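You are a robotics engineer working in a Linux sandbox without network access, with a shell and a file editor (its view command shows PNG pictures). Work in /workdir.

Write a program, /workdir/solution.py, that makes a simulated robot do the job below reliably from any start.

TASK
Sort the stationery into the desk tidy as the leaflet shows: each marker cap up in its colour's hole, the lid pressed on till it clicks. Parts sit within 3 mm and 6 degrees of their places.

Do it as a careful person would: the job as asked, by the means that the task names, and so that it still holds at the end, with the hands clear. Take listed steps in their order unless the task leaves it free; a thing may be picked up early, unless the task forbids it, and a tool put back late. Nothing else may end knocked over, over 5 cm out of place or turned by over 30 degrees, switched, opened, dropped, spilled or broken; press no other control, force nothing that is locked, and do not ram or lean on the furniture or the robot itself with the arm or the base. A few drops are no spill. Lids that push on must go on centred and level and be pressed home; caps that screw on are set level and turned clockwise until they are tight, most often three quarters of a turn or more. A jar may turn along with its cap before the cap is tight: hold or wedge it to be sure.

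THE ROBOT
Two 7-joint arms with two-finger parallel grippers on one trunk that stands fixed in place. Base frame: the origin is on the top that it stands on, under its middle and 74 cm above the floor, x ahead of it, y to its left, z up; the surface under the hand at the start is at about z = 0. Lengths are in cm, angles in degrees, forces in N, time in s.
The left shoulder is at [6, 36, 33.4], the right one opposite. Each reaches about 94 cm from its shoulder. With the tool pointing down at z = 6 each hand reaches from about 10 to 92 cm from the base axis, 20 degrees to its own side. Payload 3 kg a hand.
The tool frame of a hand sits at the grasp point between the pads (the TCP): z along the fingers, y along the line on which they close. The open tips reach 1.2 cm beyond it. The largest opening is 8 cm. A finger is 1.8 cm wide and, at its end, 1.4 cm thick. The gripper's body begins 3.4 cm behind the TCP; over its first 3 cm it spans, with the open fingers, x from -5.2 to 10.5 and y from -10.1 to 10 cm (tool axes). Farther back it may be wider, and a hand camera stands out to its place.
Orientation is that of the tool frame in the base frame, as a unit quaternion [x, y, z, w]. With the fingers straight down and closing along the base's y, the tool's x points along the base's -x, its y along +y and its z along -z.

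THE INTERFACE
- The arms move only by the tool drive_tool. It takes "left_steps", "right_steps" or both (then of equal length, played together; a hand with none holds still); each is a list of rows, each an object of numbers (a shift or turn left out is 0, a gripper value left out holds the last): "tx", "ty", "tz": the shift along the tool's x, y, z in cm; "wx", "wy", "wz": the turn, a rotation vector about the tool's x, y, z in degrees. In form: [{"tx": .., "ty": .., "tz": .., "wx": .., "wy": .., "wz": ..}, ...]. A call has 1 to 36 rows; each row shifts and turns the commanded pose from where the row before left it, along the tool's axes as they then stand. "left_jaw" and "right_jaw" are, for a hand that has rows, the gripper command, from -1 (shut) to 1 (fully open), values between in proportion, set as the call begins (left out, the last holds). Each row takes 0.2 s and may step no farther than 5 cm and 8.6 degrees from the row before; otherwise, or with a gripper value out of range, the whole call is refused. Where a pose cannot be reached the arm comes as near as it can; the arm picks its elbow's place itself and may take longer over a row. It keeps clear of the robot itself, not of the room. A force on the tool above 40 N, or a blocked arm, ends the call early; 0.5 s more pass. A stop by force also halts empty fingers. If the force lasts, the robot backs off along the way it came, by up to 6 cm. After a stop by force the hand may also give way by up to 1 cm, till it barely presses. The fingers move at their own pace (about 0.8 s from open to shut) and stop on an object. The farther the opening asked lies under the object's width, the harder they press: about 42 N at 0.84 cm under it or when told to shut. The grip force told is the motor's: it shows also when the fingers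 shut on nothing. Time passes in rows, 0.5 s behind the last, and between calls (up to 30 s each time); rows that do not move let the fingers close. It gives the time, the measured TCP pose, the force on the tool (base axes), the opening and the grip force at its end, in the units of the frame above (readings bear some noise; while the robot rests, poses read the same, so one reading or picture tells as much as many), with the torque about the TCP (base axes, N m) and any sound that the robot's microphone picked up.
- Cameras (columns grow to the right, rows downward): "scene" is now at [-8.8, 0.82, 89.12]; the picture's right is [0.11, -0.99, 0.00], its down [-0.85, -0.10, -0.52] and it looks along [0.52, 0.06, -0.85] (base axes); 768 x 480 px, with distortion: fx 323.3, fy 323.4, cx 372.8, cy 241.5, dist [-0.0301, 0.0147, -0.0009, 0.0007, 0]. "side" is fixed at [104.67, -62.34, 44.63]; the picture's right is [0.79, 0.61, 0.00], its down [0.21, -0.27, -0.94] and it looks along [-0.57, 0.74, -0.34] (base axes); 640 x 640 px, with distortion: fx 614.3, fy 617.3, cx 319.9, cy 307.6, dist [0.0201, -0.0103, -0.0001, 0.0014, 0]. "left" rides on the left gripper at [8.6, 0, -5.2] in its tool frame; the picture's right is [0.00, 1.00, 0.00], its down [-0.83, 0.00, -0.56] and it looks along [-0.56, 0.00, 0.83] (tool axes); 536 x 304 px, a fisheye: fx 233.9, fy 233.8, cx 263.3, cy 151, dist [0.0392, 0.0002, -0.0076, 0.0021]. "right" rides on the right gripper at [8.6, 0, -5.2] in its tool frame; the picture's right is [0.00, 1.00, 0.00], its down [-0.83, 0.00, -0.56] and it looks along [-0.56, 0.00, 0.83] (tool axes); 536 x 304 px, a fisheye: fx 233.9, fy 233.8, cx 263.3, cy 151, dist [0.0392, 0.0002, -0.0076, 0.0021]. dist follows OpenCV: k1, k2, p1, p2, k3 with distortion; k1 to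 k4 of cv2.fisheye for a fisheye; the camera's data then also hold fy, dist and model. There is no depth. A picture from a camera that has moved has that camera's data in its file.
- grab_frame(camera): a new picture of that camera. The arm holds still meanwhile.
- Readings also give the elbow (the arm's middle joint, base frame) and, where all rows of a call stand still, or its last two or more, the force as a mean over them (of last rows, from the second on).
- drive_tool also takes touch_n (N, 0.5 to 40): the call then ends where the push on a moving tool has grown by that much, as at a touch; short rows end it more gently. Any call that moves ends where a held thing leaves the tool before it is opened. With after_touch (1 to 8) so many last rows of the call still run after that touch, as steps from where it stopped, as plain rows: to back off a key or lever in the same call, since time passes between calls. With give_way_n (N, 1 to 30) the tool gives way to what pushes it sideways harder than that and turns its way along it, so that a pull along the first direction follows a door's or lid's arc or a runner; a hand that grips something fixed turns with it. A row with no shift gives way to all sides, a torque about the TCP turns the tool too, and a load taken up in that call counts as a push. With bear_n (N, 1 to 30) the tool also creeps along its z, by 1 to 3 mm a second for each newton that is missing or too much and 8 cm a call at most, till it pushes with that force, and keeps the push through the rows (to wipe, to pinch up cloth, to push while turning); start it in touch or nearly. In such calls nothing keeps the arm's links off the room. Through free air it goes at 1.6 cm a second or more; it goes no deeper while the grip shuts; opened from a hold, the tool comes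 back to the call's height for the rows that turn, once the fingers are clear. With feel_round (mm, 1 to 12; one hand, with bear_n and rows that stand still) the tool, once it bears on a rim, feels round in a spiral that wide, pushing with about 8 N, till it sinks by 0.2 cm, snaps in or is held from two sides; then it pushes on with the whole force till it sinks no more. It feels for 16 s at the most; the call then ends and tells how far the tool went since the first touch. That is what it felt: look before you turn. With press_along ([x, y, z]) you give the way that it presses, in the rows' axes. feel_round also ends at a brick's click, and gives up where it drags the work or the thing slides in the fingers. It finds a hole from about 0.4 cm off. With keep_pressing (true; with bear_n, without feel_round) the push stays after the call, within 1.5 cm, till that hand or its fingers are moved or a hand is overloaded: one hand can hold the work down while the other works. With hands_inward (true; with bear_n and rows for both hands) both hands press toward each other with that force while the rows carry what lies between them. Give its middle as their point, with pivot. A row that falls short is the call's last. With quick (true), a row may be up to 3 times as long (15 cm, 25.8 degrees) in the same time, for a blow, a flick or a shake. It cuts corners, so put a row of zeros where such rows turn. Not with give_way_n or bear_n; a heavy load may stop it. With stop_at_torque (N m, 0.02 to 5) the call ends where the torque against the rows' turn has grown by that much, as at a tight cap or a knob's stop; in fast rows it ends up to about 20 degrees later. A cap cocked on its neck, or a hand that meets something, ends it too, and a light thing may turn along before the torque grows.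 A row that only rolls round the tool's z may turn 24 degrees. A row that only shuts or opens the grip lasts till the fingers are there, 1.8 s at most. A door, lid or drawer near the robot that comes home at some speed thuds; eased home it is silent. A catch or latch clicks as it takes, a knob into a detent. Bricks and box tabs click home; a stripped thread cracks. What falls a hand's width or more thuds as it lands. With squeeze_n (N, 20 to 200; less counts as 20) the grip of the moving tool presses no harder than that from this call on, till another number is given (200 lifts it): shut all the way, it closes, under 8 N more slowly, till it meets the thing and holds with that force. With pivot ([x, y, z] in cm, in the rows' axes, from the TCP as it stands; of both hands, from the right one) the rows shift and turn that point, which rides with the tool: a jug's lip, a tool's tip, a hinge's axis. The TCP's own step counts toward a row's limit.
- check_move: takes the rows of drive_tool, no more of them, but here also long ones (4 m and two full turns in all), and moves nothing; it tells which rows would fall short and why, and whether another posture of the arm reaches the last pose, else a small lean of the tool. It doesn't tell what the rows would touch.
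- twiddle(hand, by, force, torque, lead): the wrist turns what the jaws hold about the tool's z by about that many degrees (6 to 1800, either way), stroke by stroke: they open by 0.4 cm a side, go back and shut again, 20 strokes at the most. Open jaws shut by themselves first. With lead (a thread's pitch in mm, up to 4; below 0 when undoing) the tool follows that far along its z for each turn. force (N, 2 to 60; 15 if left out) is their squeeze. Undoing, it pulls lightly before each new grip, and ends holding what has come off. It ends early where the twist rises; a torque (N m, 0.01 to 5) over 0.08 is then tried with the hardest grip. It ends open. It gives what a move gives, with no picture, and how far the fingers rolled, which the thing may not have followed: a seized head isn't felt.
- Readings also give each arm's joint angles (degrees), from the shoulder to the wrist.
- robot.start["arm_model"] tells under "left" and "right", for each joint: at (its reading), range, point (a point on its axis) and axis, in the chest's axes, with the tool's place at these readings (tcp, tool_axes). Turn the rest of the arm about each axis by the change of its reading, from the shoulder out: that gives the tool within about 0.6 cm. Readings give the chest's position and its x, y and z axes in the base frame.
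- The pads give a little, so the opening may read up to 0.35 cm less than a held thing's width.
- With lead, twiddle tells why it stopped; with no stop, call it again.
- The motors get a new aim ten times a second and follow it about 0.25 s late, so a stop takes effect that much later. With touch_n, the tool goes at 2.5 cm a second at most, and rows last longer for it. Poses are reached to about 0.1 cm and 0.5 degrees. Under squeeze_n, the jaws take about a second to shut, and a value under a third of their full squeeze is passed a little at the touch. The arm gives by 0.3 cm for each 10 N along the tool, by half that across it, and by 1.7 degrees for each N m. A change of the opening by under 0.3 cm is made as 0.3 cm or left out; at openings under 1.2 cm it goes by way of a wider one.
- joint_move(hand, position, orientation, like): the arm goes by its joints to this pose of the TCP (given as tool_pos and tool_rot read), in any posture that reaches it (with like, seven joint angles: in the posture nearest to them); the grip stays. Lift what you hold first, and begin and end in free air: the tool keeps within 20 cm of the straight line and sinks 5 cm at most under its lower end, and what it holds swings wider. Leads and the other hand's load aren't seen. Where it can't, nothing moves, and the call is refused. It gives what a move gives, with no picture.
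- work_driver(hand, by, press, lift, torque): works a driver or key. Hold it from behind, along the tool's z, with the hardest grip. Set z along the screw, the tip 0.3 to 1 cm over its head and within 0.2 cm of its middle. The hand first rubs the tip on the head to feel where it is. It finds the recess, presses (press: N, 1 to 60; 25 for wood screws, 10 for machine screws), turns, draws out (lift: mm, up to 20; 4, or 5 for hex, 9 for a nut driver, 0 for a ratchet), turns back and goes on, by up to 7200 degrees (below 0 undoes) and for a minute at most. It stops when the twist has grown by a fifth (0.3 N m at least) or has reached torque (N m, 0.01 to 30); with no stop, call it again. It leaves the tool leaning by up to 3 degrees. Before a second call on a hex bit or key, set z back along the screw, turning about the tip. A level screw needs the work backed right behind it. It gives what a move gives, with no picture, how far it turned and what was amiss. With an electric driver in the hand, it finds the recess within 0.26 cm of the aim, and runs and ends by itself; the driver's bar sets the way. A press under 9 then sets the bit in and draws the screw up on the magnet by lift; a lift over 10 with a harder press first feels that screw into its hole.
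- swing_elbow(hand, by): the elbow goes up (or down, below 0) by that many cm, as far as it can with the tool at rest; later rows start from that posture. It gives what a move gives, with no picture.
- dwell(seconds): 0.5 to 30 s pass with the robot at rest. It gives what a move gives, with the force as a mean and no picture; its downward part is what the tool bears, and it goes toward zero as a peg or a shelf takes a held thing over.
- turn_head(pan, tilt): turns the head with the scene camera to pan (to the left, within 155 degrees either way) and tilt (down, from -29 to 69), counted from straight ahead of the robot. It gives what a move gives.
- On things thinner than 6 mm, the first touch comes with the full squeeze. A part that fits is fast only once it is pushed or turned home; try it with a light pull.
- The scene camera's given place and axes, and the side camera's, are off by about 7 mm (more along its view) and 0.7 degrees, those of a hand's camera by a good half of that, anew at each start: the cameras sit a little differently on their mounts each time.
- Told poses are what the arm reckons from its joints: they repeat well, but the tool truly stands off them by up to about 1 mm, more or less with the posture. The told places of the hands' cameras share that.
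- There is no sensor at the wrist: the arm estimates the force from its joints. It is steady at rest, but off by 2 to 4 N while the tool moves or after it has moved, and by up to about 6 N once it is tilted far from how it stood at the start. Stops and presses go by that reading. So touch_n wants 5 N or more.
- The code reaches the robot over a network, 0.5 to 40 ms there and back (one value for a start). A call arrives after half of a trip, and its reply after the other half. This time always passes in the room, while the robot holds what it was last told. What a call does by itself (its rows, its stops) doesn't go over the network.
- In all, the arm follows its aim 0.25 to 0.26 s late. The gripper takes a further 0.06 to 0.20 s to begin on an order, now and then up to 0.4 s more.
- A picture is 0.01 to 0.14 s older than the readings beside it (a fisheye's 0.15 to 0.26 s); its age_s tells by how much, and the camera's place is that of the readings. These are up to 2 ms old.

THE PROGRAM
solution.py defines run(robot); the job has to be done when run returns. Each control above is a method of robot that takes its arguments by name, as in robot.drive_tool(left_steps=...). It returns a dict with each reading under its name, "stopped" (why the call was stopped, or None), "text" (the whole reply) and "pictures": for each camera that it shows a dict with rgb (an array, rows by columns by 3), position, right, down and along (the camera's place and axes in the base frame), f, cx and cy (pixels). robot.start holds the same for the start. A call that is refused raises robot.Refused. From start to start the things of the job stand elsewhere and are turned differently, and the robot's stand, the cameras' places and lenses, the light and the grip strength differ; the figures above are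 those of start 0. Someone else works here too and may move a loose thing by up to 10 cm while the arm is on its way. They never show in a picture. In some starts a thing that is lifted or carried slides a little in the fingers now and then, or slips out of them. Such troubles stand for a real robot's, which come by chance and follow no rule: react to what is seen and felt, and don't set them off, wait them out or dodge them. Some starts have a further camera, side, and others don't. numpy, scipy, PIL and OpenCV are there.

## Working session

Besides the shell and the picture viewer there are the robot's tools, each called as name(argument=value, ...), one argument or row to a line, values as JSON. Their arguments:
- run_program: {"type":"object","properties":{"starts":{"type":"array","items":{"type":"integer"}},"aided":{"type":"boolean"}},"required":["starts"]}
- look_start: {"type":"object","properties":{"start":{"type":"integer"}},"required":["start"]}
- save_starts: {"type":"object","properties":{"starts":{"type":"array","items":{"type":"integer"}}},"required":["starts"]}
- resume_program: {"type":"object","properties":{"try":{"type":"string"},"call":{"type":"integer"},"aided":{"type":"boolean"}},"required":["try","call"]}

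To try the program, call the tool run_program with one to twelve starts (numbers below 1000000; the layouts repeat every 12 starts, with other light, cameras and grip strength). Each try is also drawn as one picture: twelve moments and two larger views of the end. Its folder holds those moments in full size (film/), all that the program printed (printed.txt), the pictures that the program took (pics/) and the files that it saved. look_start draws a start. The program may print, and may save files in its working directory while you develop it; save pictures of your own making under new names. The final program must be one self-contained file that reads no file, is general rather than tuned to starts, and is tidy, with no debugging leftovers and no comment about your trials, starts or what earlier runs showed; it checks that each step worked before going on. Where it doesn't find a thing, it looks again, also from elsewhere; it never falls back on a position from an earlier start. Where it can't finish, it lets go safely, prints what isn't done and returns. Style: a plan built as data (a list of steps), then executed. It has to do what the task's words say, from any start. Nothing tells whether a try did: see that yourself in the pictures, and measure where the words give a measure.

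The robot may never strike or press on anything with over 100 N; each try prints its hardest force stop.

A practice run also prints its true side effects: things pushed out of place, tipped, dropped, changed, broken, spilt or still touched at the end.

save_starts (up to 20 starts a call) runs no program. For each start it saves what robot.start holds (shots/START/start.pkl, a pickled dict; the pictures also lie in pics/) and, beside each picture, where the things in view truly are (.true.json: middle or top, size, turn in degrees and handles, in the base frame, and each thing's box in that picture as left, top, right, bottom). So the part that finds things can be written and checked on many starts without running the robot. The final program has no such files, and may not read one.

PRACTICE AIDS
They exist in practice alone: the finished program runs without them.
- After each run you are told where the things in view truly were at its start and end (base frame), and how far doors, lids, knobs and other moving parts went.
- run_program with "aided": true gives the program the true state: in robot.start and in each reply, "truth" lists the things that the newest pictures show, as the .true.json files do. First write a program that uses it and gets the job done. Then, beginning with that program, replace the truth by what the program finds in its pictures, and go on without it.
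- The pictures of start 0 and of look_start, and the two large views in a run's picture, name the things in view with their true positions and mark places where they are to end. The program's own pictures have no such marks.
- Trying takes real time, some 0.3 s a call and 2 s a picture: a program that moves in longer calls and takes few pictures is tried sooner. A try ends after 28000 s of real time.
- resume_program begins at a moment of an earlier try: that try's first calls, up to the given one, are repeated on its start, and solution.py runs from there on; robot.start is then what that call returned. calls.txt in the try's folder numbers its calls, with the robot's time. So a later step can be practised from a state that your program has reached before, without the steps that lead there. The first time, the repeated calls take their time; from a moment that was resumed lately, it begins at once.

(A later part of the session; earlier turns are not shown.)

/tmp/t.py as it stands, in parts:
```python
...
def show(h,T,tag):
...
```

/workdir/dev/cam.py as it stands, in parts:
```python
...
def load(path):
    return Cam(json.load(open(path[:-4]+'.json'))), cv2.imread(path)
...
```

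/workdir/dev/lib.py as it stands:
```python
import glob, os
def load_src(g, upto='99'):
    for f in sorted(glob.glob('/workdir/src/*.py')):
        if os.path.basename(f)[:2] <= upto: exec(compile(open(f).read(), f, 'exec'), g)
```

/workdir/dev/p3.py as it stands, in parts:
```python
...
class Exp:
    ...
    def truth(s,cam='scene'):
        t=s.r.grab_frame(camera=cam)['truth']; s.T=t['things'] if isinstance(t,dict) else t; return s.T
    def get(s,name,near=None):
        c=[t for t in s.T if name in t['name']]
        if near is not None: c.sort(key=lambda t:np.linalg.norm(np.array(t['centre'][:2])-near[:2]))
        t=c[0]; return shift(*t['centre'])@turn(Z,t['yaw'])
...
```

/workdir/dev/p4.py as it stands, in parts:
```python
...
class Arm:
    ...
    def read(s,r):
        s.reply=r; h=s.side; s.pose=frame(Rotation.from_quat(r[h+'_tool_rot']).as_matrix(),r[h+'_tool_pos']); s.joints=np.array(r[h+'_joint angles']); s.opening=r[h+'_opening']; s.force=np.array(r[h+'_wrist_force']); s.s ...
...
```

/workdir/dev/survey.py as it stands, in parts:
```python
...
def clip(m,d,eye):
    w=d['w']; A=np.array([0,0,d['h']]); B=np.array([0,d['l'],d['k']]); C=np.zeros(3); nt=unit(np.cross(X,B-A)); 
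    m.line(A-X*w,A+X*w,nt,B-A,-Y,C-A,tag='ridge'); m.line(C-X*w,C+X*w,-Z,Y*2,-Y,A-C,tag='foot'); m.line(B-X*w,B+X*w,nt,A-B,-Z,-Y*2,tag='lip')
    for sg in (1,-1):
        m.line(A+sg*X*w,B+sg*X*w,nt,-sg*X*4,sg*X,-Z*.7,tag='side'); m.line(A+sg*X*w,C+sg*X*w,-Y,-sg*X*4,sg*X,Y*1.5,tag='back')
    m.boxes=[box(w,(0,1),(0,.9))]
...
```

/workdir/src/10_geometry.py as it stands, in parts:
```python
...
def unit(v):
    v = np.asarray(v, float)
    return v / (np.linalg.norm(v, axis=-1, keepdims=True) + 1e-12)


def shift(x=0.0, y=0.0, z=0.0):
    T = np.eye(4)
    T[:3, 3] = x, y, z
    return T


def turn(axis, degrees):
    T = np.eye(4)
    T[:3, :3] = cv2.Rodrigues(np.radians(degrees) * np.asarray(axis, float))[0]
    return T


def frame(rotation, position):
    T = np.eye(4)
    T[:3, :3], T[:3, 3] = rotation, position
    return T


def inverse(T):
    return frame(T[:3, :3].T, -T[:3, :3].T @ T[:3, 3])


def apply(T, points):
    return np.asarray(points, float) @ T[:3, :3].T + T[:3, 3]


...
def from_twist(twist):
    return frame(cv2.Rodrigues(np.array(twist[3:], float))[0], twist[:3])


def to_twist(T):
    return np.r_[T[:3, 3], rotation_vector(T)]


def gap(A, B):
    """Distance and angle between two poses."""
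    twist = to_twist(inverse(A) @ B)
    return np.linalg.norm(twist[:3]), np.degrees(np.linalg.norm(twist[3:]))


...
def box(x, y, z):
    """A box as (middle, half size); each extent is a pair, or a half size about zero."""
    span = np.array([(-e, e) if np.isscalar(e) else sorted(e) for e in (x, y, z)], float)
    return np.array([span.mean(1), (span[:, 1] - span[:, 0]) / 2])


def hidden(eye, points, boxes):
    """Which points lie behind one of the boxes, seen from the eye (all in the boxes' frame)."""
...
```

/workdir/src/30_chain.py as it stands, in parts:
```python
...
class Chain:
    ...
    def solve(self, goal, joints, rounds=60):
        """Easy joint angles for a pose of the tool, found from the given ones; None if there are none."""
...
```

View /tmp/m.png

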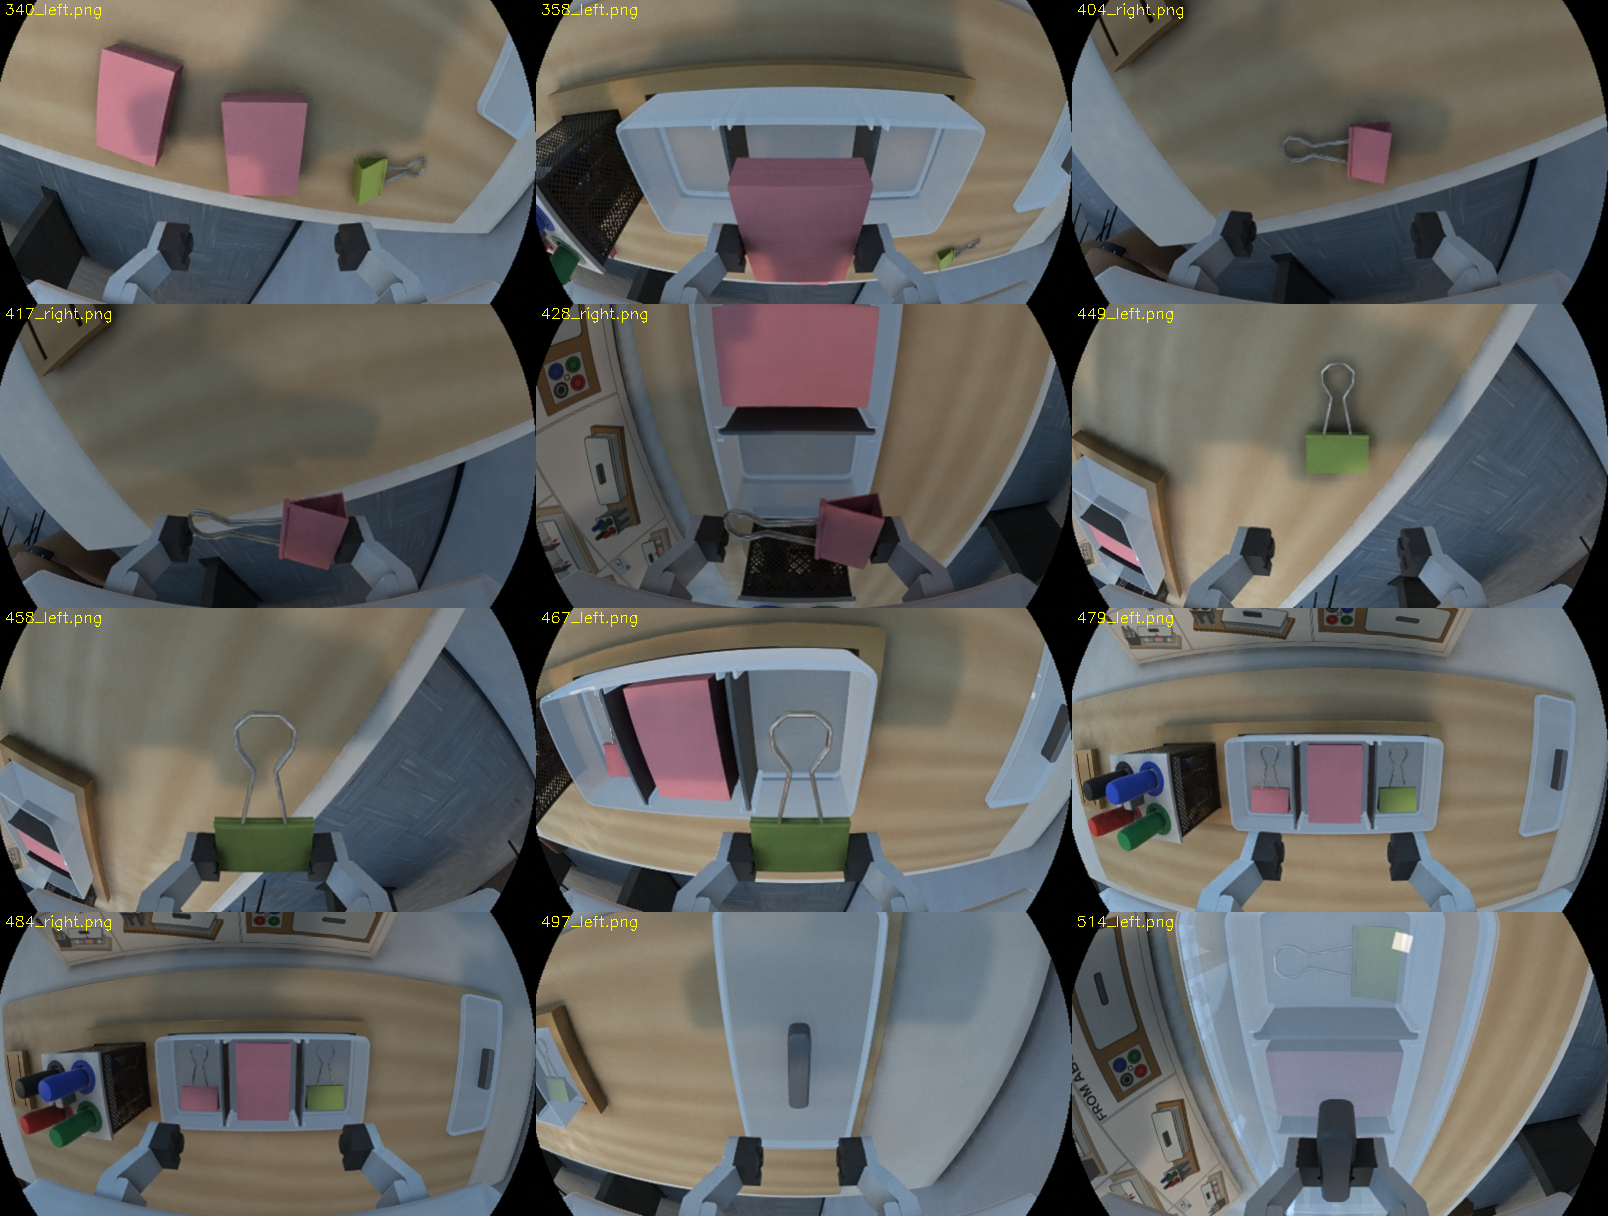

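```bash
cd /workdir && cat > src/20_shapes.py <<'EOF'
# ---------------------------------------------------------------- what the things look like

CONVEX, OUTLINE, CONCAVE, FLAT, SIDE, BAND = range(6)
SIGNS = list(itertools.product((1, -1), repeat=2))
COLOURS = ["wood", "table", "paper", "frost", "white", "black", "pink", "lime", "red", "green", "blue"]


class Shape:
    """The edges, coloured spots and boxes of one kind of thing. Its origin is the middle of its foot."""

    def __init__(self, turns, boxes, hides_itself=False, rests=(shift(),)):
        self.turns, self.hides_itself, self.rests = turns, hides_itself, rests
        self.boxes = np.array(boxes)
        self.hull = box_edges(self.boxes)
        low, high = self.hull.min(0), self.hull.max(0)
        self.middle, self.half = (low + high) / 2, (high - low) / 2
        self.edges, self.spots = np.zeros((0, 20)), np.zeros((0, 7))

    def edge(self, point, way, one, other, kind, radius=0.0):
        """A point of an edge between two faces, each given as (normal, step across the face)."""
        self.edges = np.vstack([self.edges, np.r_[point, unit(way), unit(one[0]), one[1], unit(other[0]), other[1], kind, radius]])

    def line(self, a, b, one, other, kind=CONVEX, trim=0.3, radius=0.0):
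        a, way = np.array(a, float), np.subtract(b, a)
        length = np.linalg.norm(way)
        count = max(1, int((length - 2 * trim) / max(0.35, length / 30)))
        for along in trim + (np.arange(count) + 0.5) / count * (length - 2 * trim):
            self.edge(a + way * along / length, way, one, other, kind, radius)

    def rim(self, x, half_x, half_y, z, top, side, kind=CONVEX, out=1, up=1, trim=0.3):
        """A level rectangle of edges, between a face that looks up or down and walls that look out or in."""
        sense = 1 if kind == CONCAVE else -1
        for way, across, along in ((X, half_x, half_y), (-X, half_x, half_y), (Y, half_y, half_x), (-Y, half_y, half_x)):
            middle, half = np.array([x, 0, z]) + way * across, np.cross(Z, way) * along
            faces = (Z * up, sense * out * way * top), (out * way, sense * up * Z * side)
            self.line(middle - half, middle + half, *faces, kind, min(trim, 0.8 * along))

    def uprights(self, half_x, half_y, low, high, kind=CONVEX):
        for a, b in SIGNS:
            faces = (a * X, -2 * b * half_y * Y), (b * Y, -2 * a * half_x * X)
            self.line([a * half_x, b * half_y, low], [a * half_x, b * half_y, high], *faces, kind)

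    def block(self, half_x, half_y, low, high, top=9.0):
        self.rim(0, half_x, half_y, high, min(top, 2 * half_x, 2 * half_y), high - low)
        self.rim(0, half_x, half_y, low, 2 * min(half_x, half_y), high - low, up=-1)
        if high - low > 1:
            self.uprights(half_x, half_y, low, high)

    def paint(self, colour, xs, ys, zs, normal=Z):
        for point in itertools.product(xs, ys, zs):
            self.spots = np.vstack([self.spots, np.r_[point, normal, COLOURS.index(colour)]])


def walls(x, y, z, inner_x, inner_y):
    """Four boxes round an opening; all extents are pairs."""
    return [box((x[0], inner_x[0]), y, z), box((inner_x[1], x[1]), y, z),
            box(inner_x, (y[0], inner_y[0]), z), box(inner_x, (inner_y[1], y[1]), z)]


def base_shape():
    boxes = walls((-17, -6.5), (-6, 6), (1, 1.8), (-15.7, -7.9), (-3.9, 3.9))
    boxes += walls((-6.5, 17), (-6, 6), (1, 1.8), (-5.1, 15.5), (-4.7, 4.7))
    shape = Shape(1, boxes + [box(17, 6, (0, 1))], hides_itself=True)
    shape.block(17, 6, 0, 1.8, top=1.2)
    for x, half_x, half_y in ((-11.8, 3.9, 3.9), (5.2, 10.3, 4.7)):
        shape.rim(x, half_x, half_y, 1.8, 1.2, 0.8, out=-1)
        shape.rim(x, half_x, half_y, 1.0, 5, 0.8, CONCAVE, out=-1)
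    shape.paint("wood", np.linspace(-15, 15, 7), (-5.3, 5.3), [1.8])
    return shape


def pot_shape():
    boxes = walls((-3.75, 3.75), (-3.75, 3.75), (0, 9), (-3.5, 3.5), (-3.5, 3.5)) + [box(3.5, 3.5, (0, 0.4))]
    shape = Shape(4, boxes, hides_itself=True)
    shape.rim(0, 3.78, 3.78, 8.93, 7, 9, OUTLINE, trim=0.7)
    shape.rim(0, 3.73, 3.73, 0, 7, 9, OUTLINE, up=-1, trim=0.7)
    shape.rim(0, 3.48, 3.48, 8.93, 0.3, 9, out=-1, trim=0.7)
    shape.uprights(3.68, 3.68, 0.5, 8.3, OUTLINE)
    shape.paint("black", (-2, 0, 2), (-2, 0, 2), [0.5])
    shape.paint("black", (-3.5, 3.5), (-3.5, 3.5), (3, 6, 8.5), 0 * Z)
    return shape


HOLES = {"black": (-1.8, 1.8), "blue": (1.8, 1.8), "red": (-1.8, -1.8), "green": (1.8, -1.8)}


def grid_shape():
    shape = Shape(1, [box(3.9, 3.9, (2.2, 2.58)), box(3.25, 3.25, (0, 2.2)), box(0.46, 0.46, (2.58, 4.35))], hides_itself=True)
    shape.block(3.9, 3.9, 2.2, 2.58)
    shape.rim(0, 3.25, 3.25, 0, 6, 2, up=-1, trim=0.8)
    for colour, (x, y) in HOLES.items():
        for count, angle in enumerate(np.radians(np.arange(0, 360, 22.5))):
            out = np.array([np.cos(angle), np.sin(angle), 0])
            for radius, inside, outside in ((1.5, 0.48, 0.5), (1.02, 1.0, 0.48)):
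                shape.edge([x, y, 2.58] + radius * out, np.cross(Z, out), (Z, -inside * out), (Z, outside * out), FLAT)
            if count % 2:
                shape.paint(colour, [x + 1.26 * out[0]], [y + 1.26 * out[1]], [2.6])
    for x, y in ((3.4, 3.4), (3.2, 0), (0, 3.2)):
        shape.paint("white", {x, -x}, {y, -y}, [2.6])
    return shape


def marker_shape(colour):
    shape = Shape(1, [box(0.85, 0.85, (0, 13.5))], rests=[shift(z=0.85) @ turn(X, -90) @ shift(z=-6.75)])
    free = (Z, Z), (Z, Z)
    for low, high, radius in ((0.5, 9.0, 0.84), (9.2, 13.2, 0.86)):
        for side in (1, -1):
            shape.line(low * Z, high * Z, *free, SIDE, radius=side * radius)
    for z, side in itertools.product((1.08, 3.92, 6.51, 9.14), np.linspace(-0.55, 0.55, 6)):
        shape.edge(z * Z, Z, *free, BAND, side)
    shape.paint(colour, [0], [0], (0.6, 4.6, 5.2, 5.8, 9.8, 10.5, 11.2, 11.9, 12.6), 0 * Z)
    shape.paint("white", [0], [0], (1.9, 2.5, 3.1, 7.3, 7.8, 8.3), 0 * Z)
    return shape


def case_shape():
    boxes = walls((-10.2, 10.2), (-4.6, 4.6), (0, 4.6), (-9.95, 9.95), (-4.35, 4.35)) + [box(9.95, 4.35, (0, 0.4))]
    shape = Shape(2, boxes)
    shape.rim(0, 10.21, 4.6, 4.55, 9, 4, OUTLINE, trim=1.2)
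    shape.rim(0, 10.19, 4.57, 0, 9, 4, OUTLINE, up=-1, trim=1.2)
    shape.paint("frost", np.linspace(-9, 9, 7), (-3.5, 0, 3.5), [2.3], 0 * Z)
    return shape


def lid_shape():
    shape = Shape(2, [box(10.55, 4.95, (0, 1.1)), box(3, 0.71, (1.1, 2.8))])
    shape.rim(0, 10.58, 4.97, 0.95, 9, 9, OUTLINE, trim=1.3)
    shape.rim(0, 10.58, 4.97, 0, 9, 9, OUTLINE, up=-1, trim=1.3)
    shape.rim(0, 3, 0.71, 2.69, 1.4, 1.5, OUTLINE, trim=0.6)
    shape.rim(0, 3, 0.71, 1.16, 1.4, 1.5, OUTLINE, up=-1, trim=0.6)
    shape.paint("frost", np.linspace(-9.5, 9.5, 7), (-3.8, 3.8), [1.1])
    return shape


def holder_shape():
    shape = Shape(2, [box(3.4, 5, (0, 1.6))])
    shape.block(3.4, 5, 0, 1.6, top=1.2)
    shape.paint("wood", [0], (-4, -2, 0, 2, 4), [1.6])
    for x in (-2, 2):
        shape.line([x, -4.2, 1.6], [x, 4.2, 1.6], (Z, X), (Z, -X), FLAT)
        shape.paint("black", [x], (-3, 0, 3), [1.65])
    return shape


def divider_shape():
    shape = Shape(2, [box(0.1, 4.25, (0, 3.9))], rests=[shift(z=0.1) @ turn(Y, 90) @ shift(z=-1.95)])
    shape.rim(0, 0.11, 4.24, 3.86, 3, 3, OUTLINE)
    shape.rim(0, 0.11, 4.24, 0, 3, 3, OUTLINE, up=-1)
    for a, b in SIGNS:
        shape.line([0.11 * a, 4.24 * b, 0], [0.11 * a, 4.24 * b, 3.86], (a * X, -3 * b * Y), (b * Y, -3 * a * X), OUTLINE)
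    shape.paint("black", [0], (-3, -1.5, 0, 1.5, 3), (0.9, 2, 3), 0 * Z)
    return shape


def memo_shape():
    shape = Shape(2, [box(2.55, 3.8, (0, 1.7))])
    shape.block(2.56, 3.81, 0, 1.69)
    shape.paint("pink", (-1.9, 0, 1.9), np.linspace(-3.1, 3.1, 5), [1.7])
    return shape


def clip_shape(colour):
    """A foldback clip as it lies: the wedge toward -y, the wires toward +y."""
    shape = Shape(1, [box(2.05, (-3.55, -0.95), (0, 1.6)), box(1.0, (-0.95, 3.55), (0, 0.7))])
    ridge, lip, heel = np.array([0, -3.46, 1.65]), np.array([0, -0.92, 0.74]), np.array([0, -3.58, 0])
    slope, half = np.cross(X, lip - ridge), 2.07 * X
    shape.line(ridge - half, ridge + half, (slope, lip - ridge), (-Y, heel - ridge))
    shape.line(heel - half, heel + half, (-Z, 2 * Y), (-Y, ridge - heel))
    shape.line(lip - half, lip + half, (slope, ridge - lip), (-Z, -2 * Y))
    for side in (1, -1):
        shape.line(ridge + side * half, lip + side * half, (slope, -side * 4 * X), (side * X, -0.7 * Z))
        shape.line(ridge + side * half, heel + side * half, (-Y, -side * 4 * X), (side * X, 1.5 * Y))
        wire = [(0.92, -0.9, 0.6), (0.4, 1.45, 0.4), (0.97, 2.6, 0.3), (0.85, 3.15, 0.25), (0.0, 3.5, 0.2)]
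        for a, b in zip(wire, wire[1:]):
            shape.line(np.multiply(a, (side, 1, 1)), np.multiply(b, (side, 1, 1)), (Z, 9 * (X + Y)), (Z, -9 * (X + Y)), FLAT, 0.0)
    for y, z in ((-2.9, 1.45), (-2.2, 1.2), (-1.5, 0.95)):
        shape.paint(colour, (-1.5, -0.5, 0.5, 1.5), [y], [z], 0 * Z)
    return shape


def leaflet_shape():
    """The sheet on its stand, facing +x when upright."""
    shape = Shape(1, [box((-3, 0), 21, (0, 29.7))], rests=[turn(Y, -30)])
    corners = [(0, -21, 0), (0, 21, 0), (0, 21, 29.7), (0, -21, 29.7)]
    for a, b in zip(corners, corners[1:] + corners[:1]):
        across = 3 * unit(np.cross(X, np.subtract(b, a)))
        shape.line(a, b, (X, across), (X, -across), FLAT)
    shape.paint("paper", [0], np.linspace(-20, 20, 9), (0.7, 5, 10), X)
    return shape


SHAPES = {
    "base": base_shape(), "case": case_shape(), "lid": lid_shape(), "leaflet": leaflet_shape(),
    "pot": pot_shape(), "grid": grid_shape(), "holder": holder_shape(),
    "first memo block": memo_shape(), "second memo block": memo_shape(),
    **{colour + " marker": marker_shape(colour) for colour in HOLES},
    "pink clip": clip_shape("pink"), "green clip": clip_shape("lime"),
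    "first divider": divider_shape(), "second divider": divider_shape(),
}


def hand_boxes(opening):
    """The gripper in its tool frame: fingers, body and camera."""
    boxes = [box(3.2, 10.2, (-10, -3.4)), box((-5.3, -3), 2.2, (-8.2, -4.2)), box(5, 5, (-24, -10)),
             box((3, 11), 1.6, (-8.6, -3.9))]
    for side in (1, -1):
        for inner, outer, z in ((0, 1.4, (-0.9, 1.2)), (0.1, 2.0, (-1.6, -0.9)), (0.3, 2.6, (-3.4, -1.6))):
            boxes.append(box(0.95, (side * (opening / 2 + inner), side * (opening / 2 + outer)), z))
    return np.array(boxes)
EOF
cat >> src/10_geometry.py <<'EOF'


def box_edges(boxes, step=0.9):
    """Points along the edges of boxes."""
    points = []
    for (middle, half), axis, signs in itertools.product(boxes, range(3), itertools.product((1, -1), repeat=2)):
        along = np.linspace(-1, 1, 2 + int(2 * half[axis] / step))
        points.append(middle + half * np.roll(np.c_[along, np.tile(signs, (len(along), 1))], axis, 1))
    return np.unique(np.vstack(points).round(3), axis=0)
EOF
cat > src/25_vision.py <<'EOF'
# ---------------------------------------------------------------- pictures

BOARD = 0.9
LOOKS = {}


class View:
    """One picture of a hand's camera. The camera stands at told @ hand.mount @ offset."""

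    def __init__(self, picture, hand):
        self.hand, self.tool, self.fingers = hand, hand.pose, hand_boxes(hand.opening)[[0, 4, 5, 6, 7, 8, 9]]
        self.fingers[:, 1] += 0.3
        axes = Rotation.from_matrix(np.transpose([picture["right"], picture["down"], picture["along"]]))
        self.told, self.offset = frame(axes.as_matrix(), picture["position"]), np.eye(4)
        self.focal, self.centre = np.array([picture["f"], picture["fy"]]), np.array([picture["cx"], picture["cy"]])
        self.bend = np.r_[picture["dist"][3::-1], 1]
        image = cv2.GaussianBlur(np.asarray(picture["rgb"], np.float32), (0, 0), 0.6)
        self.size = np.array(image.shape[1::-1])
        red, green, blue = np.log(image + 8).transpose(2, 0, 1)
        self.tints = np.dstack([red - green, blue - green, (red + green + blue) / 3])
        warm, pale = self.tints[..., 0], self.tints[..., 1]
        woody = (warm > -0.1) & (warm < 0.4) & (pale < -0.1) & (pale > -0.8) & (green > 3.6)
        self.tints -= np.median(self.tints[woody], axis=0) if woody.sum() > 1000 else (0.15, -0.35, 4.7)
        self.image = image * 110 / np.median(image[woody] if woody.sum() > 1000 else image)

    @property
    def camera(self):
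        return self.told @ self.hand.mount @ self.offset

    @property
    def drift(self):
        """Takes a pose in the room to the pose that the arm has to be told, near where it stood."""
        return self.told @ self.hand.mount @ inverse(self.camera)

    def project(self, points):
        radius = np.hypot(points[..., 0], points[..., 1]) + 1e-9
        angle = np.minimum(np.arctan2(radius, points[..., 2]), 1.4)
        return points[..., :2] * (angle * np.polyval(self.bend, angle ** 2) / radius)[..., None] * self.focal + self.centre

    def shows(self, pixels):
        off = np.abs(pixels - self.size / 2)
        return (off < self.size / 2 - 4).all(-1) & (np.linalg.norm(off, axis=-1) < 0.47 * self.size[0])

    def behind_fingers(self, points):
        to_tool = inverse(self.tool) @ self.told @ self.hand.mount
        return hidden(to_tool[:3, 3], apply(to_tool, points), self.fingers)


def sample(image, pixels):
    flat = pixels.reshape(len(pixels), -1, 2).astype(np.float32)
    values = cv2.remap(image, flat[..., 0], flat[..., 1], cv2.INTER_LINEAR, borderMode=cv2.BORDER_REPLICATE)
    return values.reshape(pixels.shape[:-1] + image.shape[2:])


def likeness(tints, colour):
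    """How well tints fit a colour, from 0 to 1."""
    middle, spread = np.array(LOOKS[colour], np.float32)
    return np.exp(-0.5 * np.maximum((((tints - middle) / spread) ** 2).sum(-1) - 4, 0) / 4)


def facing_edges(shape, eye):
    """The edges of a shape that an eye (in the shape's frame) faces: points, ways, steps across both faces."""
    point, way, one, across_one, other, across_other = (shape.edges[:, i:i + 3] for i in range(0, 18, 3))
    kind, radius = shape.edges[:, 18], shape.edges[:, 19:]
    ray = unit(eye - point)
    sees_one, sees_other = (ray * one).sum(1) > 0, (ray * other).sum(1) > 0
    keep = np.select([kind == CONVEX, kind == OUTLINE, kind >= SIDE], [sees_one | sees_other, sees_one != sees_other, True],
                     sees_one & sees_other)
    keep &= np.abs((ray * way).sum(1)) < 0.94
    aside = unit(np.cross(way, ray))
    out = np.cross(aside, way) * np.sqrt(np.maximum(1 - radius ** 2, 0)) + aside * radius
    band = (kind == BAND)[:, None]
    point = point + np.where(band, 0.84 * out, aside * radius)
    way = np.where(band, np.cross(way, out), way)
    plain = (sees_one & sees_other & (kind < SIDE))[:, None]
    return point[keep], way[keep], np.where(plain, [across_one, across_other], np.nan)[:, keep]


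class Thing:
    """A thing in the room: it has a pose, or a grip (its pose in the tool frame) while a hand holds it."""

    def __init__(self, name):
        self.name, self.shape = name, SHAPES[name]
        self.pose = self.hand = self.grip = self.parent = None

    @property
    def middle(self):
        return apply(self.pose, self.shape.middle)

    def seen_from(self, view):
        if self.hand:
            tool = view.tool if self.hand is view.hand else self.hand.pose
            return inverse(view.told @ view.hand.mount) @ tool @ self.grip
        return inverse(view.camera) @ self.pose

    def pivot(self):
        """The frame in which it is nudged, seen from the thing: the tool's, or level through its middle."""
        return inverse(self.grip) if self.hand else inverse(self.pose) @ shift(*self.middle)

    def nudge(self, twist, pivot):
        step = pivot @ from_twist(twist) @ inverse(pivot)
        if self.hand:
            self.grip = self.grip @ step
        else:
            self.pose = self.pose @ step


def spread(across, up, tilt, yaw):
    return np.r_[across, across, up, np.radians([tilt, tilt, yaw])]


class Sight:
    """The edges of one thing in one picture, and how strong the picture's edges are to either side of each."""

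    def __init__(self, view, thing, others, reach):
        self.view, self.thing, self.others = view, thing, others
        self.pose = thing.seen_from(view)
        point, way, across = facing_edges(thing.shape, inverse(self.pose)[:3, 3])
        pixel = view.project(apply(self.pose, point))
        along = unit(view.project(apply(self.pose, point + 0.05 * way)) - pixel)
        normal = along[:, ::-1] * (-1, 1)
        widths = ((view.project(apply(self.pose, point + across)) - pixel) * normal).sum(2)
        keep = self.in_sight(point) & ~(np.abs(widths) < 2.5).any(0)
        self.point, self.pixel, self.normal, along = point[keep], pixel[keep], normal[keep], along[keep]
        self.count = len(self.point)
        if self.count:
            seen = apply(self.pose, self.point)
            self.slope = np.stack([((view.project(seen + 1e-3 * axis) - self.pixel) * self.normal).sum(1) / 1e-3
                                   for axis in np.eye(3)], 1)
            steps = np.arange(-reach - 1, reach + 1.1, 0.5)
            strip = (self.pixel[:, None, None] + steps[:, None, None] * self.normal[:, None, None]
                     + np.arange(-2, 3)[:, None] * along[:, None, None])
            profile = sample(view.image, strip).mean(2)
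            self.steps, self.strength = steps[2:-2], np.linalg.norm(profile[:, 4:] - profile[:, :-4], axis=2) / 2

    def in_sight(self, points):
        seen = apply(self.pose, points)
        keep = self.view.shows(self.view.project(seen)) & (np.linalg.norm(seen, axis=1) < 50)
        nearer = seen - 0.3 * unit(seen)
        keep[keep] = ~self.view.behind_fingers(nearer[keep])
        for other in self.others:
            if keep.any() and (other is not self.thing or other.shape.hides_itself):
                back = inverse(other.seen_from(self.view))
                keep[keep] = ~hidden(back[:3, 3], apply(back, nearer[keep]), other.shape.boxes - [[0], [0.07]])
        return keep

    def lever(self, pivot):
        """Pixels by which each edge moves for a twist about a pivot that is given in the thing's frame."""
        slope = self.slope @ (self.pose @ pivot)[:3, :3]
        return np.c_[slope, np.cross(apply(inverse(pivot), self.point), slope)]

    def misses(self):
        """How far off the nearest edge of the picture lies for each, and how far that can be trusted."""
        before, at, after = self.strength[:, :-2], self.strength[:, 1:-1], self.strength[:, 2:]
        steps = self.steps[1:-1]
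        merit = np.where((at >= before) & (at > after), np.minimum(at, 25) * np.exp(-1.4 * (steps / steps[-1]) ** 2), 0)
        best = np.arange(self.count), merit.argmax(1)
        miss = steps[best[1]] + 0.25 * (before - after)[best] / np.minimum((before - 2 * at + after)[best], -1e-6)
        trust = np.where(merit[best] > 0, np.clip((at[best] - 2) / 8, 0, 1), 0)
        return np.where(trust > 0, miss, 0), trust

    def colours(self):
        """How well each spot in sight has its colour."""
        spots = self.thing.shape.spots
        facing = (unit(inverse(self.pose)[:3, 3] - spots[:, :3]) * spots[:, 3:6]).sum(1)
        spots = spots[self.in_sight(spots[:, :3]) & ((facing > 0.2) | (facing == 0))]
        if not len(spots):
            return []
        tints = sample(self.view.tints, self.view.project(apply(self.pose, spots[:, :3])))
        return [likeness(tint, COLOURS[int(spot[6])]) for tint, spot in zip(tints, spots)]


class Room:
    """Where the things are, as far as the pictures have told."""

    def __init__(self):
        self.things = {name: Thing(name) for name in SHAPES}

    def __getitem__(self, name):
        return self.things[name]

    def known(self):
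        return [thing for thing in self.things.values() if thing.hand or thing.pose is not None]

    def sights(self, views, things, reach):
        others = self.known()
        return [sight for view in views for thing in things for sight in [Sight(view, thing, others, reach)] if sight.count > 3]

    def support(self, thing, views):
        """The shares of a thing's edges and colours that the pictures bear out, and how many edges they show."""
        sights = self.sights(views, [thing], 3)
        if not sights:
            return 0.0, 0.0, 0
        miss, trust = np.hstack([sight.misses() for sight in sights])
        colours = [value for sight in sights for value in sight.colours()]
        return np.mean(np.minimum(2 * trust, 1) / (1 + (miss / 1.2) ** 4)), np.mean(colours or [0.6]), len(miss)

    def catch(self, thing, views, doubt):
        """Move a thing to where most of its edges meet edges of the pictures, up to some two doubts away."""
        pivot = thing.pivot()
        sights = self.sights(views, [thing], 2)
        if not sights:
            return
        reach = np.clip(2.5 * np.percentile(np.linalg.norm(np.vstack([s.lever(pivot) for s in sights]) * doubt, axis=1), 80), 4, 40)
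        sights = self.sights(views, [thing], np.ceil(reach))
        lever, steps = np.vstack([sight.lever(pivot) for sight in sights]), sights[0].steps
        strength = np.vstack([sight.strength for sight in sights]).astype(np.float32)
        merit = np.maximum(strength - 0.7 * cv2.blur(strength, (15, 1)), 0)
        merit = cv2.GaussianBlur(merit / (merit + 4), (0, 0), sigmaX=1.5, sigmaY=1e-3)
        rows = np.arange(len(lever))[::1 + len(lever) // 400]
        dice = np.random.default_rng(0)
        tries = dice.normal(size=(3000, 6))
        for width in (0.3, 0.2, 0.12, 0.07, 0.04, 0.02):
            column = np.clip(np.rint(2 * ((tries * doubt) @ lever[rows].T - steps[0])), 0, len(steps) - 1).astype(int)
            score = merit[rows, column].mean(1) - 0.004 * (tries ** 2).sum(1)
            best = tries[np.argsort(-score)[:int(100 * width) + 1]]
            tries = np.vstack([best, np.repeat(best, 1200 // len(best), 0)])
            tries[len(best):] += width * dice.normal(size=tries[len(best):].shape)
        thing.nudge(best[0] * doubt, pivot)

    def fit(self, views, doubts, anchors=(), reaches=(4, 3, 2), calibrate=False):
        """Fit things (with how far each may be off) and the views' offsets to the pictures' edges, by least squares."""
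        priors = dict(doubts)
        for view in views:
            priors[view] = spread(0.05, 0.05, 0.08, 0.08) if anchors or len(views) > 1 else np.full(6, 1e-5)
            if calibrate:
                priors[view.hand] = spread(0.5, 0.5, 0.6, 0.6)
        columns = {key: np.arange(6) + 6 * count for count, key in enumerate(priors)}
        stiffness, total = np.hstack(list(priors.values())) ** -2, np.zeros(6 * len(priors))
        for view in views:
            total[columns[view]] = to_twist(view.offset)
        for reach in reaches:
            matrix, pull = np.diag(stiffness), -stiffness * total
            pivots = {thing: thing.pivot() for thing in doubts}
            for sight in self.sights(views, [*doubts, *anchors], reach):
                camera = -sight.lever(inverse(sight.pose))
                levers = {sight.view.hand: camera} if calibrate else {}
                if not sight.thing.hand:
                    levers[sight.view] = camera
                if sight.thing in doubts:
                    levers[sight.thing] = sight.lever(pivots[sight.thing])
                miss, trust = sight.misses()
                weight = trust / (1 + (4 * miss / reach) ** 2) / (1 + sight.count / 100)
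                lever, where = np.hstack(list(levers.values())), np.hstack([columns[key] for key in levers])
                matrix[np.ix_(where, where)] += lever.T @ (lever * weight[:, None]) / 0.6 ** 2
                pull[where] += lever.T @ (weight * miss) / 0.6 ** 2
            step = np.linalg.solve(matrix, pull)
            total += step
            for key, where in columns.items():
                if key in doubts:
                    key.nudge(step[where], pivots[key])
                elif key in views:
                    key.offset = key.offset @ from_twist(step[where])
                else:
                    key.mount = key.mount @ from_twist(step[where])
EOF
cat > dev/off.py <<'EOF'
import sys,glob,json,pickle,time,os
sys.path.insert(0,'/workdir/dev')
from lib import load_src
load_src(globals(),'29')
np.set_printoptions(precision=2,suppress=True,linewidth=200)
MOUNT0=frame(Rotation.from_matrix(np.array([[0,1,0],[-.8268,0,-.5625],[-.5625,0,.8268]]).T).as_matrix(),[8.63,0,-5.22])
class H:
    def __init__(s,side): s.side=side; s.mount=np.eye(4); s.opening=8
def mkview(f,hands,opening=8):
    d=json.load(open(f[:-4]+'.json')); d['rgb']=cv2.imread(f)[...,::-1].copy(); h=hands[f.split('_')[-1][:-4]]
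    h.pose=frame(Rotation.from_matrix(np.transpose([d['right'],d['down'],d['along']])).as_matrix(),d['position'])@inverse(MOUNT0); h.opening=opening
    v=View(d,h); v.f=f; v.rgb=d['rgb']; return v
def hands(): return dict(left=H('left'),right=H('right'))
def truth_poses(T):
    out={}; n={'memo':0,'div':0}
    for t in T:
        nm=t['name']; c=np.array(t['centre'],float); P=shift(*c)@turn(Z,t['yaw'])
        if 'flipchart' in nm: out[nm.split()[0]+' marker']=shift(c[0],c[1],.9)@turn(Z,t['yaw'])@SHAPES['red marker'].rests[0]; continue
        k={'bamboo base':'base','mesh pot':'pot','marker grid':'grid','frosted case':'case','frosted lid':'lid','slotted block':'holder','big pink clip':'pink clip','big green clip':'green clip'}.get(nm)
        if nm=='memo block': k=('first','second')[n['memo']]+' memo block'; n['memo']+=1
        if nm=='divider': k=('first','second')[n['div']]+' divider'; n['div']+=1
        if k is None: continue
        P[2,3]=1.4 if 'divider' in k else .9; out[k]=P
    return out
def draw(room,views,out,scale=1.5,cols=3,things=None):
    ims=[]
    for v in views:
        im=cv2.resize(v.rgb[...,::-1],None,fx=scale,fy=scale,interpolation=cv2.INTER_CUBIC)
        im=np.clip(im*(150/np.percentile(im,85)),0,255).astype(np.uint8)
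        for s in room.sights([v],things or room.known(),3):
            m,t=s.misses()
            for p,mm,tt in zip(s.pixel,m,t):
                c=(0,255,0) if tt>.3 and abs(mm)<1 else (0,255,255) if tt>.3 else (0,0,255)
                q=np.rint((p+.5)*scale-.5).astype(int); im[q[1]:q[1]+2,q[0]:q[0]+2]=c
        cv2.putText(im,os.path.basename(v.f),(4,14),0,.5,(0,255,255),1); ims.append(im)
    while len(ims)%cols: ims.append(np.zeros_like(ims[0]))
    cv2.imwrite(out,np.vstack([np.hstack(ims[i:i+cols]) for i in range(0,len(ims),cols)]))
def survey_views(run,hs):
    return [mkview(f,hs) for f in sorted(glob.glob(run+'/pics/*.png')) if ('left' in f or 'right' in f) and '/000_' not in f]
EOF
cat > dev/t1.py <<'EOF'
exec(open('/workdir/dev/off.py').read())
for c in COLOURS: LOOKS[c]=[(0,0,0),(1,1,1)]
data={}; tints={c:[] for c in COLOURS}
for run in sorted(glob.glob('/workdir/runs/009_start1*')):
    t0=time.time(); hs=hands(); views=survey_views(run,hs); room=Room(); TP=truth_poses(pickle.load(open(run+'/truth.pkl','rb'))[0])
    for k,P in TP.items(): room[k].pose=P.copy()
    use=[t for t in room.known() if 'divider' not in t.name and 'clip' not in t.name and t.name!='pot']
    room.fit(views,{t:spread(.5,.02,.1,2) for t in use},reaches=(10,10,8,6,4,3,2),calibrate=True)
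    rest=[t for t in room.known() if t not in use]
    room.fit(views,{t:spread(.3,.02,.1,2) for t in rest},anchors=use)
    print(run[-3:],round(time.time()-t0,1),{h:np.r_[to_twist(hs[h].mount)[:3],np.degrees(to_twist(hs[h].mount)[3:])] for h in hs})
    print('   ',' '.join('%s %.2f,%.2f,%.1f|%.2f'%(t.name[:3]+t.name.split()[-1][:2],*(t.middle-apply(TP[t.name],t.shape.middle))[:2],gap(t.pose,TP[t.name])[1],room.support(t,views)[0]) for t in room.known()))
    for s in room.sights(views,room.known(),3):
        sp=s.thing.shape.spots; facing=(unit(inverse(s.pose)[:3,3]-sp[:,:3])*sp[:,3:6]).sum(1); sp=sp[s.in_sight(sp[:,:3])&((facing>.2)|(facing==0))]
        if len(sp):
            for ti,q in zip(sample(s.view.tints,s.view.project(apply(s.pose,sp[:,:3]))),sp): tints[COLOURS[int(q[6])]].append((s.thing.name,run[-3:],*ti))
    data[run]=({h:hs[h].mount for h in hs},{t.name:t.pose for t in room.known()})
    if run.endswith('120'): draw(room,views[:9],'/tmp/m.png',1.0)
pickle.dump((data,tints),open('/workdir/dev/cal.pkl','wb'))
EOF
python3 dev/t1.py
```

```text
120 6.1 {'left': array([-0.21, -0.37, -0.1 ,  0.25, -0.32,  0.12]), 'right': array([-0.16, -0.41,  0.26, -0.24,  0.04,  0.06])}
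    basba -0.06,-0.05,0.1|0.94 casca -0.01,0.06,0.3|0.89 lidli -0.00,0.12,0.2|0.99 potpo -0.15,-0.12,0.1|0.98 grigr -0.10,-0.14,0.1|0.87 holho -0.13,-0.10,0.3|0.78 firbl -0.01,-0.06,0.1|0.94 secbl 0.02,-0.03,0.2|0.93 blama 0.07,-0.09,0.1|0.92 bluma -0.14,-0.07,0.1|0.95 redma -0.14,-0.16,0.2|0.91 grema -0.11,-0.06,0.1|0.95 pincl -0.11,-0.09,0.4|0.84 grecl -0.05,-0.02,0.1|0.86 firdi -0.11,-0.04,0.3|0.96 secdi -0.09,0.05,0.3|0.91
121 6.1 {'left': array([ 0.09, -0.13, -0.04,  0.26,  0.2 ,  0.13]), 'right': array([ 0.15, -0.14, -0.09, -0.34, -0.33,  0.3 ])}
    basba -0.08,-0.07,0.0|0.93 casca -0.04,0.05,0.2|0.83 lidli -0.07,0.09,0.2|0.96 potpo -0.11,-0.10,0.1|0.91 grigr -0.09,-0.15,0.1|0.85 holho -0.12,-0.16,0.2|0.79 firbl -0.06,-0.07,0.1|0.93 secbl 0.00,-0.02,0.4|0.94 blama 0.05,-0.19,0.0|0.86 bluma -0.17,-0.16,0.1|0.88 redma -0.16,-0.16,0.3|0.84 grema -0.14,-0.06,0.1|0.86 pincl -0.15,-0.14,0.6|0.89 grecl -0.04,-0.09,0.7|0.80 firdi -0.11,-0.03,0.1|0.98 secdi -0.10,0.07,0.2|0.95
122 5.7 {'left': array([-0.04, -0.19,  0.33,  0.24, -0.25,  0.26]), 'right': array([ 0.07,  0.18, -0.19, -0.11,  0.25,  0.12])}
    basba -0.02,-0.01,0.1|0.94 casca -0.00,0.08,0.2|0.86 lidli 0.01,0.11,0.1|0.98 potpo -0.05,-0.03,0.3|0.90 grigr -0.04,-0.09,0.1|0.85 firbl 0.00,-0.01,0.2|0.94 secbl 0.03,0.01,0.2|0.92 blama 0.10,-0.04,0.1|0.88 bluma -0.13,-0.02,0.1|0.93 redma -0.10,-0.11,0.3|0.83 grema -0.09,-0.01,0.1|0.91 pincl -0.11,-0.07,1.2|0.85 grecl -0.03,0.01,0.3|0.81 firdi -0.05,0.01,0.1|0.82 secdi -0.05,0.02,0.2|0.76
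123 5.9 {'left': array([ 0.16, -0.12,  0.09, -0.5 , -0.3 ,  0.11]), 'right': array([-0.03, -0.13, -0.44,  0.05, -0.23, -0.09])}
    basba 0.07,0.03,0.1|0.95 casca 0.13,0.13,0.2|0.88 lidli 0.13,0.19,0.3|0.98 potpo -0.06,-0.03,0.5|0.97 grigr 0.02,-0.09,0.2|0.85 holho -0.03,-0.07,0.1|0.76 firbl 0.13,0.01,0.2|0.93 secbl 0.19,0.04,0.3|0.90 blama 0.18,-0.14,0.2|0.89 bluma -0.02,-0.10,0.2|0.95 redma -0.03,-0.11,0.3|0.89 grema 0.01,-0.00,0.3|0.93 pincl -0.08,-0.08,1.1|0.88 grecl 0.06,-0.07,0.6|0.87 firdi -0.03,0.05,0.1|0.95 secdi -0.02,0.04,0.0|0.89
124 6.1 {'left': array([ 0.31,  0.01, -0.23,  0.08,  0.26, -0.15]), 'right': array([ 0.21, -0.12, -0.46, -0.38,  0.09, -0.28])}
    basba -0.06,-0.02,0.1|0.94 casca -0.07,0.09,0.2|0.87 lidli -0.13,0.13,0.1|0.97 potpo -0.05,-0.06,0.1|0.95 grigr -0.01,-0.10,0.1|0.84 holho -0.03,-0.11,0.5|0.79 firbl -0.02,0.03,0.2|0.96 secbl -0.02,0.04,0.0|0.93 blama 0.11,-0.02,0.0|0.89 bluma -0.14,0.01,0.0|0.93 redma -0.08,-0.09,0.1|0.86 grema -0.10,0.01,0.0|0.91 pincl -0.06,-0.07,0.9|0.87 grecl -0.13,0.06,0.4|0.85 firdi -0.02,-0.04,0.2|0.97 secdi -0.01,0.08,0.0|0.91
125 5.8 {'left': array([ 0.15,  0.18, -0.38, -0.43, -0.1 , -0.1 ]), 'right': array([-0.26,  0.11,  0.02, -0.43,  0.02, -0.01])}
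    basba 0.05,0.01,0.1|0.93 casca 0.09,0.14,0.2|0.86 lidli 0.05,0.18,0.2|0.94 potpo 0.00,-0.03,0.3|0.90 grigr 0.03,-0.08,0.1|0.85 holho 0.01,-0.05,0.1|0.76 firbl 0.12,0.06,0.2|0.93 secbl 0.09,0.06,0.4|0.90 blama 0.18,-0.12,0.1|0.86 bluma -0.05,-0.08,0.1|0.91 redma -0.02,-0.09,0.1|0.85 grema -0.01,0.02,0.1|0.88 pincl -0.06,-0.05,1.1|0.84 grecl 0.00,-0.05,0.0|0.69 firdi 0.01,0.03,0.2|0.96 secdi 0.03,0.10,0.3|0.92
126 5.4 {'left': array([ 0.05, -0.2 , -0.05, -0.8 , -0.23, -0.28]), 'right': array([ 0.22,  0.18,  0.25,  0.02, -0.04, -0.13])}
    basba -0.01,-0.02,0.1|0.95 casca 0.03,0.09,0.2|0.90 lidli 0.03,0.14,0.2|0.98 potpo -0.05,-0.06,0.1|0.94 grigr -0.03,-0.12,0.1|0.85 holho -0.06,-0.06,0.1|0.76 firbl 0.05,0.00,0.2|0.93 secbl 0.09,0.02,0.1|0.89 blama 0.13,-0.16,0.2|0.89 bluma -0.09,-0.12,0.1|0.95 redma -0.08,-0.13,0.2|0.89 grema -0.05,-0.02,0.1|0.91 pincl -0.10,-0.08,1.1|0.87 grecl -0.04,-0.08,0.5|0.86 firdi -0.04,0.01,0.1|0.97 secdi -0.02,0.09,0.4|0.89
127 5.0 {'left': array([-0.08,  0.17,  0.41, -0.13,  0.02,  0.34]), 'right': array([-0.35, -0.05,  0.15, -0.16, -0.02,  0.01])}
    basba 0.02,-0.03,0.3|0.92 casca 0.08,0.09,0.2|0.84 lidli 0.07,0.11,0.1|0.99 potpo 0.01,-0.07,0.3|0.85 grigr 0.02,-0.12,0.1|0.80 firbl 0.05,-0.04,0.4|0.87 secbl 0.09,-0.00,0.4|0.96 blama 0.16,-0.06,0.1|0.87 bluma -0.07,-0.04,0.1|0.93 redma -0.04,-0.15,0.3|0.83 grema -0.03,-0.03,0.2|0.90 pincl -0.07,-0.10,0.9|0.82 grecl -0.03,-0.03,0.6|0.85 firdi 0.00,-0.06,0.0|0.82 secdi -0.00,0.02,0.3|0.77
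128 5.6 {'left': array([ 0.04,  0.13, -0.02, -0.24, -0.13, -0.16]), 'right': array([-0.27,  0.1 , -0.29, -0.14, -0.28,  0.05])}
    basba -0.08,-0.01,0.3|0.96 casca -0.16,0.11,0.3|0.91 lidli -0.30,0.14,0.2|0.99 potpo 0.02,-0.09,0.2|0.91 grigr 0.05,-0.07,0.3|0.83 holho 0.12,-0.12,0.1|0.73 firbl -0.06,0.10,0.4|0.91 secbl -0.10,0.08,0.4|0.95 blama 0.13,-0.06,0.3|0.88 bluma -0.16,-0.03,0.2|0.92 redma -0.04,-0.03,0.1|0.87 grema -0.10,0.07,0.2|0.89 pincl -0.01,0.00,0.6|0.86 grecl -0.09,0.08,1.4|0.79 firdi 0.11,0.00,0.4|0.98 secdi 0.09,0.08,0.4|0.92
129 5.8 {'left': array([ 0.33,  0.19,  0.11,  0.21,  0.11, -0.06]), 'right': array([ 0.15, -0.06,  0.71, -0.34, -0.14, -0.04])}
    basba -0.01,-0.07,0.1|0.93 casca -0.02,0.05,0.2|0.87 lidli -0.07,0.12,0.2|0.97 potpo -0.03,-0.11,0.1|0.93 grigr 0.02,-0.14,0.1|0.79 holho 0.03,-0.08,0.2|0.76 firbl -0.01,-0.01,0.2|0.86 secbl 0.03,0.01,0.0|0.98 blama 0.14,-0.05,0.1|0.87 bluma -0.11,-0.02,0.0|0.93 redma -0.05,-0.13,0.1|0.85 grema -0.06,-0.01,0.1|0.91 pincl -0.05,-0.05,1.2|0.81 grecl -0.09,0.01,0.7|0.85 firdi 0.02,-0.02,0.1|0.92 secdi 0.01,-0.10,0.9|0.73
130 5.9 {'left': array([ 0.29,  0.2 , -0.02, -0.45,  0.3 ,  0.14]), 'right': array([ 0.28, -0.09, -0.06, -0.13,  0.13, -0.3 ])}
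    basba -0.06,0.03,0.2|0.95 casca -0.18,0.11,0.2|0.91 lidli -0.20,0.14,0.2|0.97 potpo 0.03,-0.03,0.9|0.44 grigr 0.03,-0.03,0.2|0.80 holho 0.07,0.09,0.5|0.71 firbl -0.08,0.12,0.2|0.90 secbl -0.09,0.14,0.1|0.90 blama 0.11,-0.02,0.2|0.88 bluma -0.17,0.01,0.3|0.94 redma -0.07,0.00,0.1|0.88 grema -0.11,0.11,0.2|0.92 pincl -0.06,0.08,0.9|0.77 grecl -0.04,0.09,1.6|0.84 firdi 0.08,0.10,0.2|0.96 secdi 0.05,-0.15,0.2|0.91
131 6.4 {'left': array([-0.09, -0.34, -0.68,  0.23,  0.03,  0.06]), 'right': array([ 0.16, -0.37,  0.67, -0.09, -0.52,  0.12])}
    basba -0.02,0.01,0.0|0.94 casca -0.03,0.11,0.2|0.90 lidli -0.04,0.16,0.1|0.98 potpo -0.05,-0.03,0.5|0.94 grigr -0.02,-0.07,0.1|0.84 holho -0.07,-0.03,0.1|0.79 firbl 0.02,0.03,0.0|0.94 secbl 0.05,0.07,0.2|0.93 blama 0.12,-0.00,0.1|0.92 bluma -0.11,0.02,0.1|0.93 redma -0.09,-0.07,0.1|0.90 grema -0.07,0.03,0.1|0.94 pincl -0.09,-0.04,0.6|0.85 grecl -0.08,0.05,0.4|0.88 firdi -0.03,0.01,0.6|0.95 secdi -0.00,0.10,1.0|0.93
```

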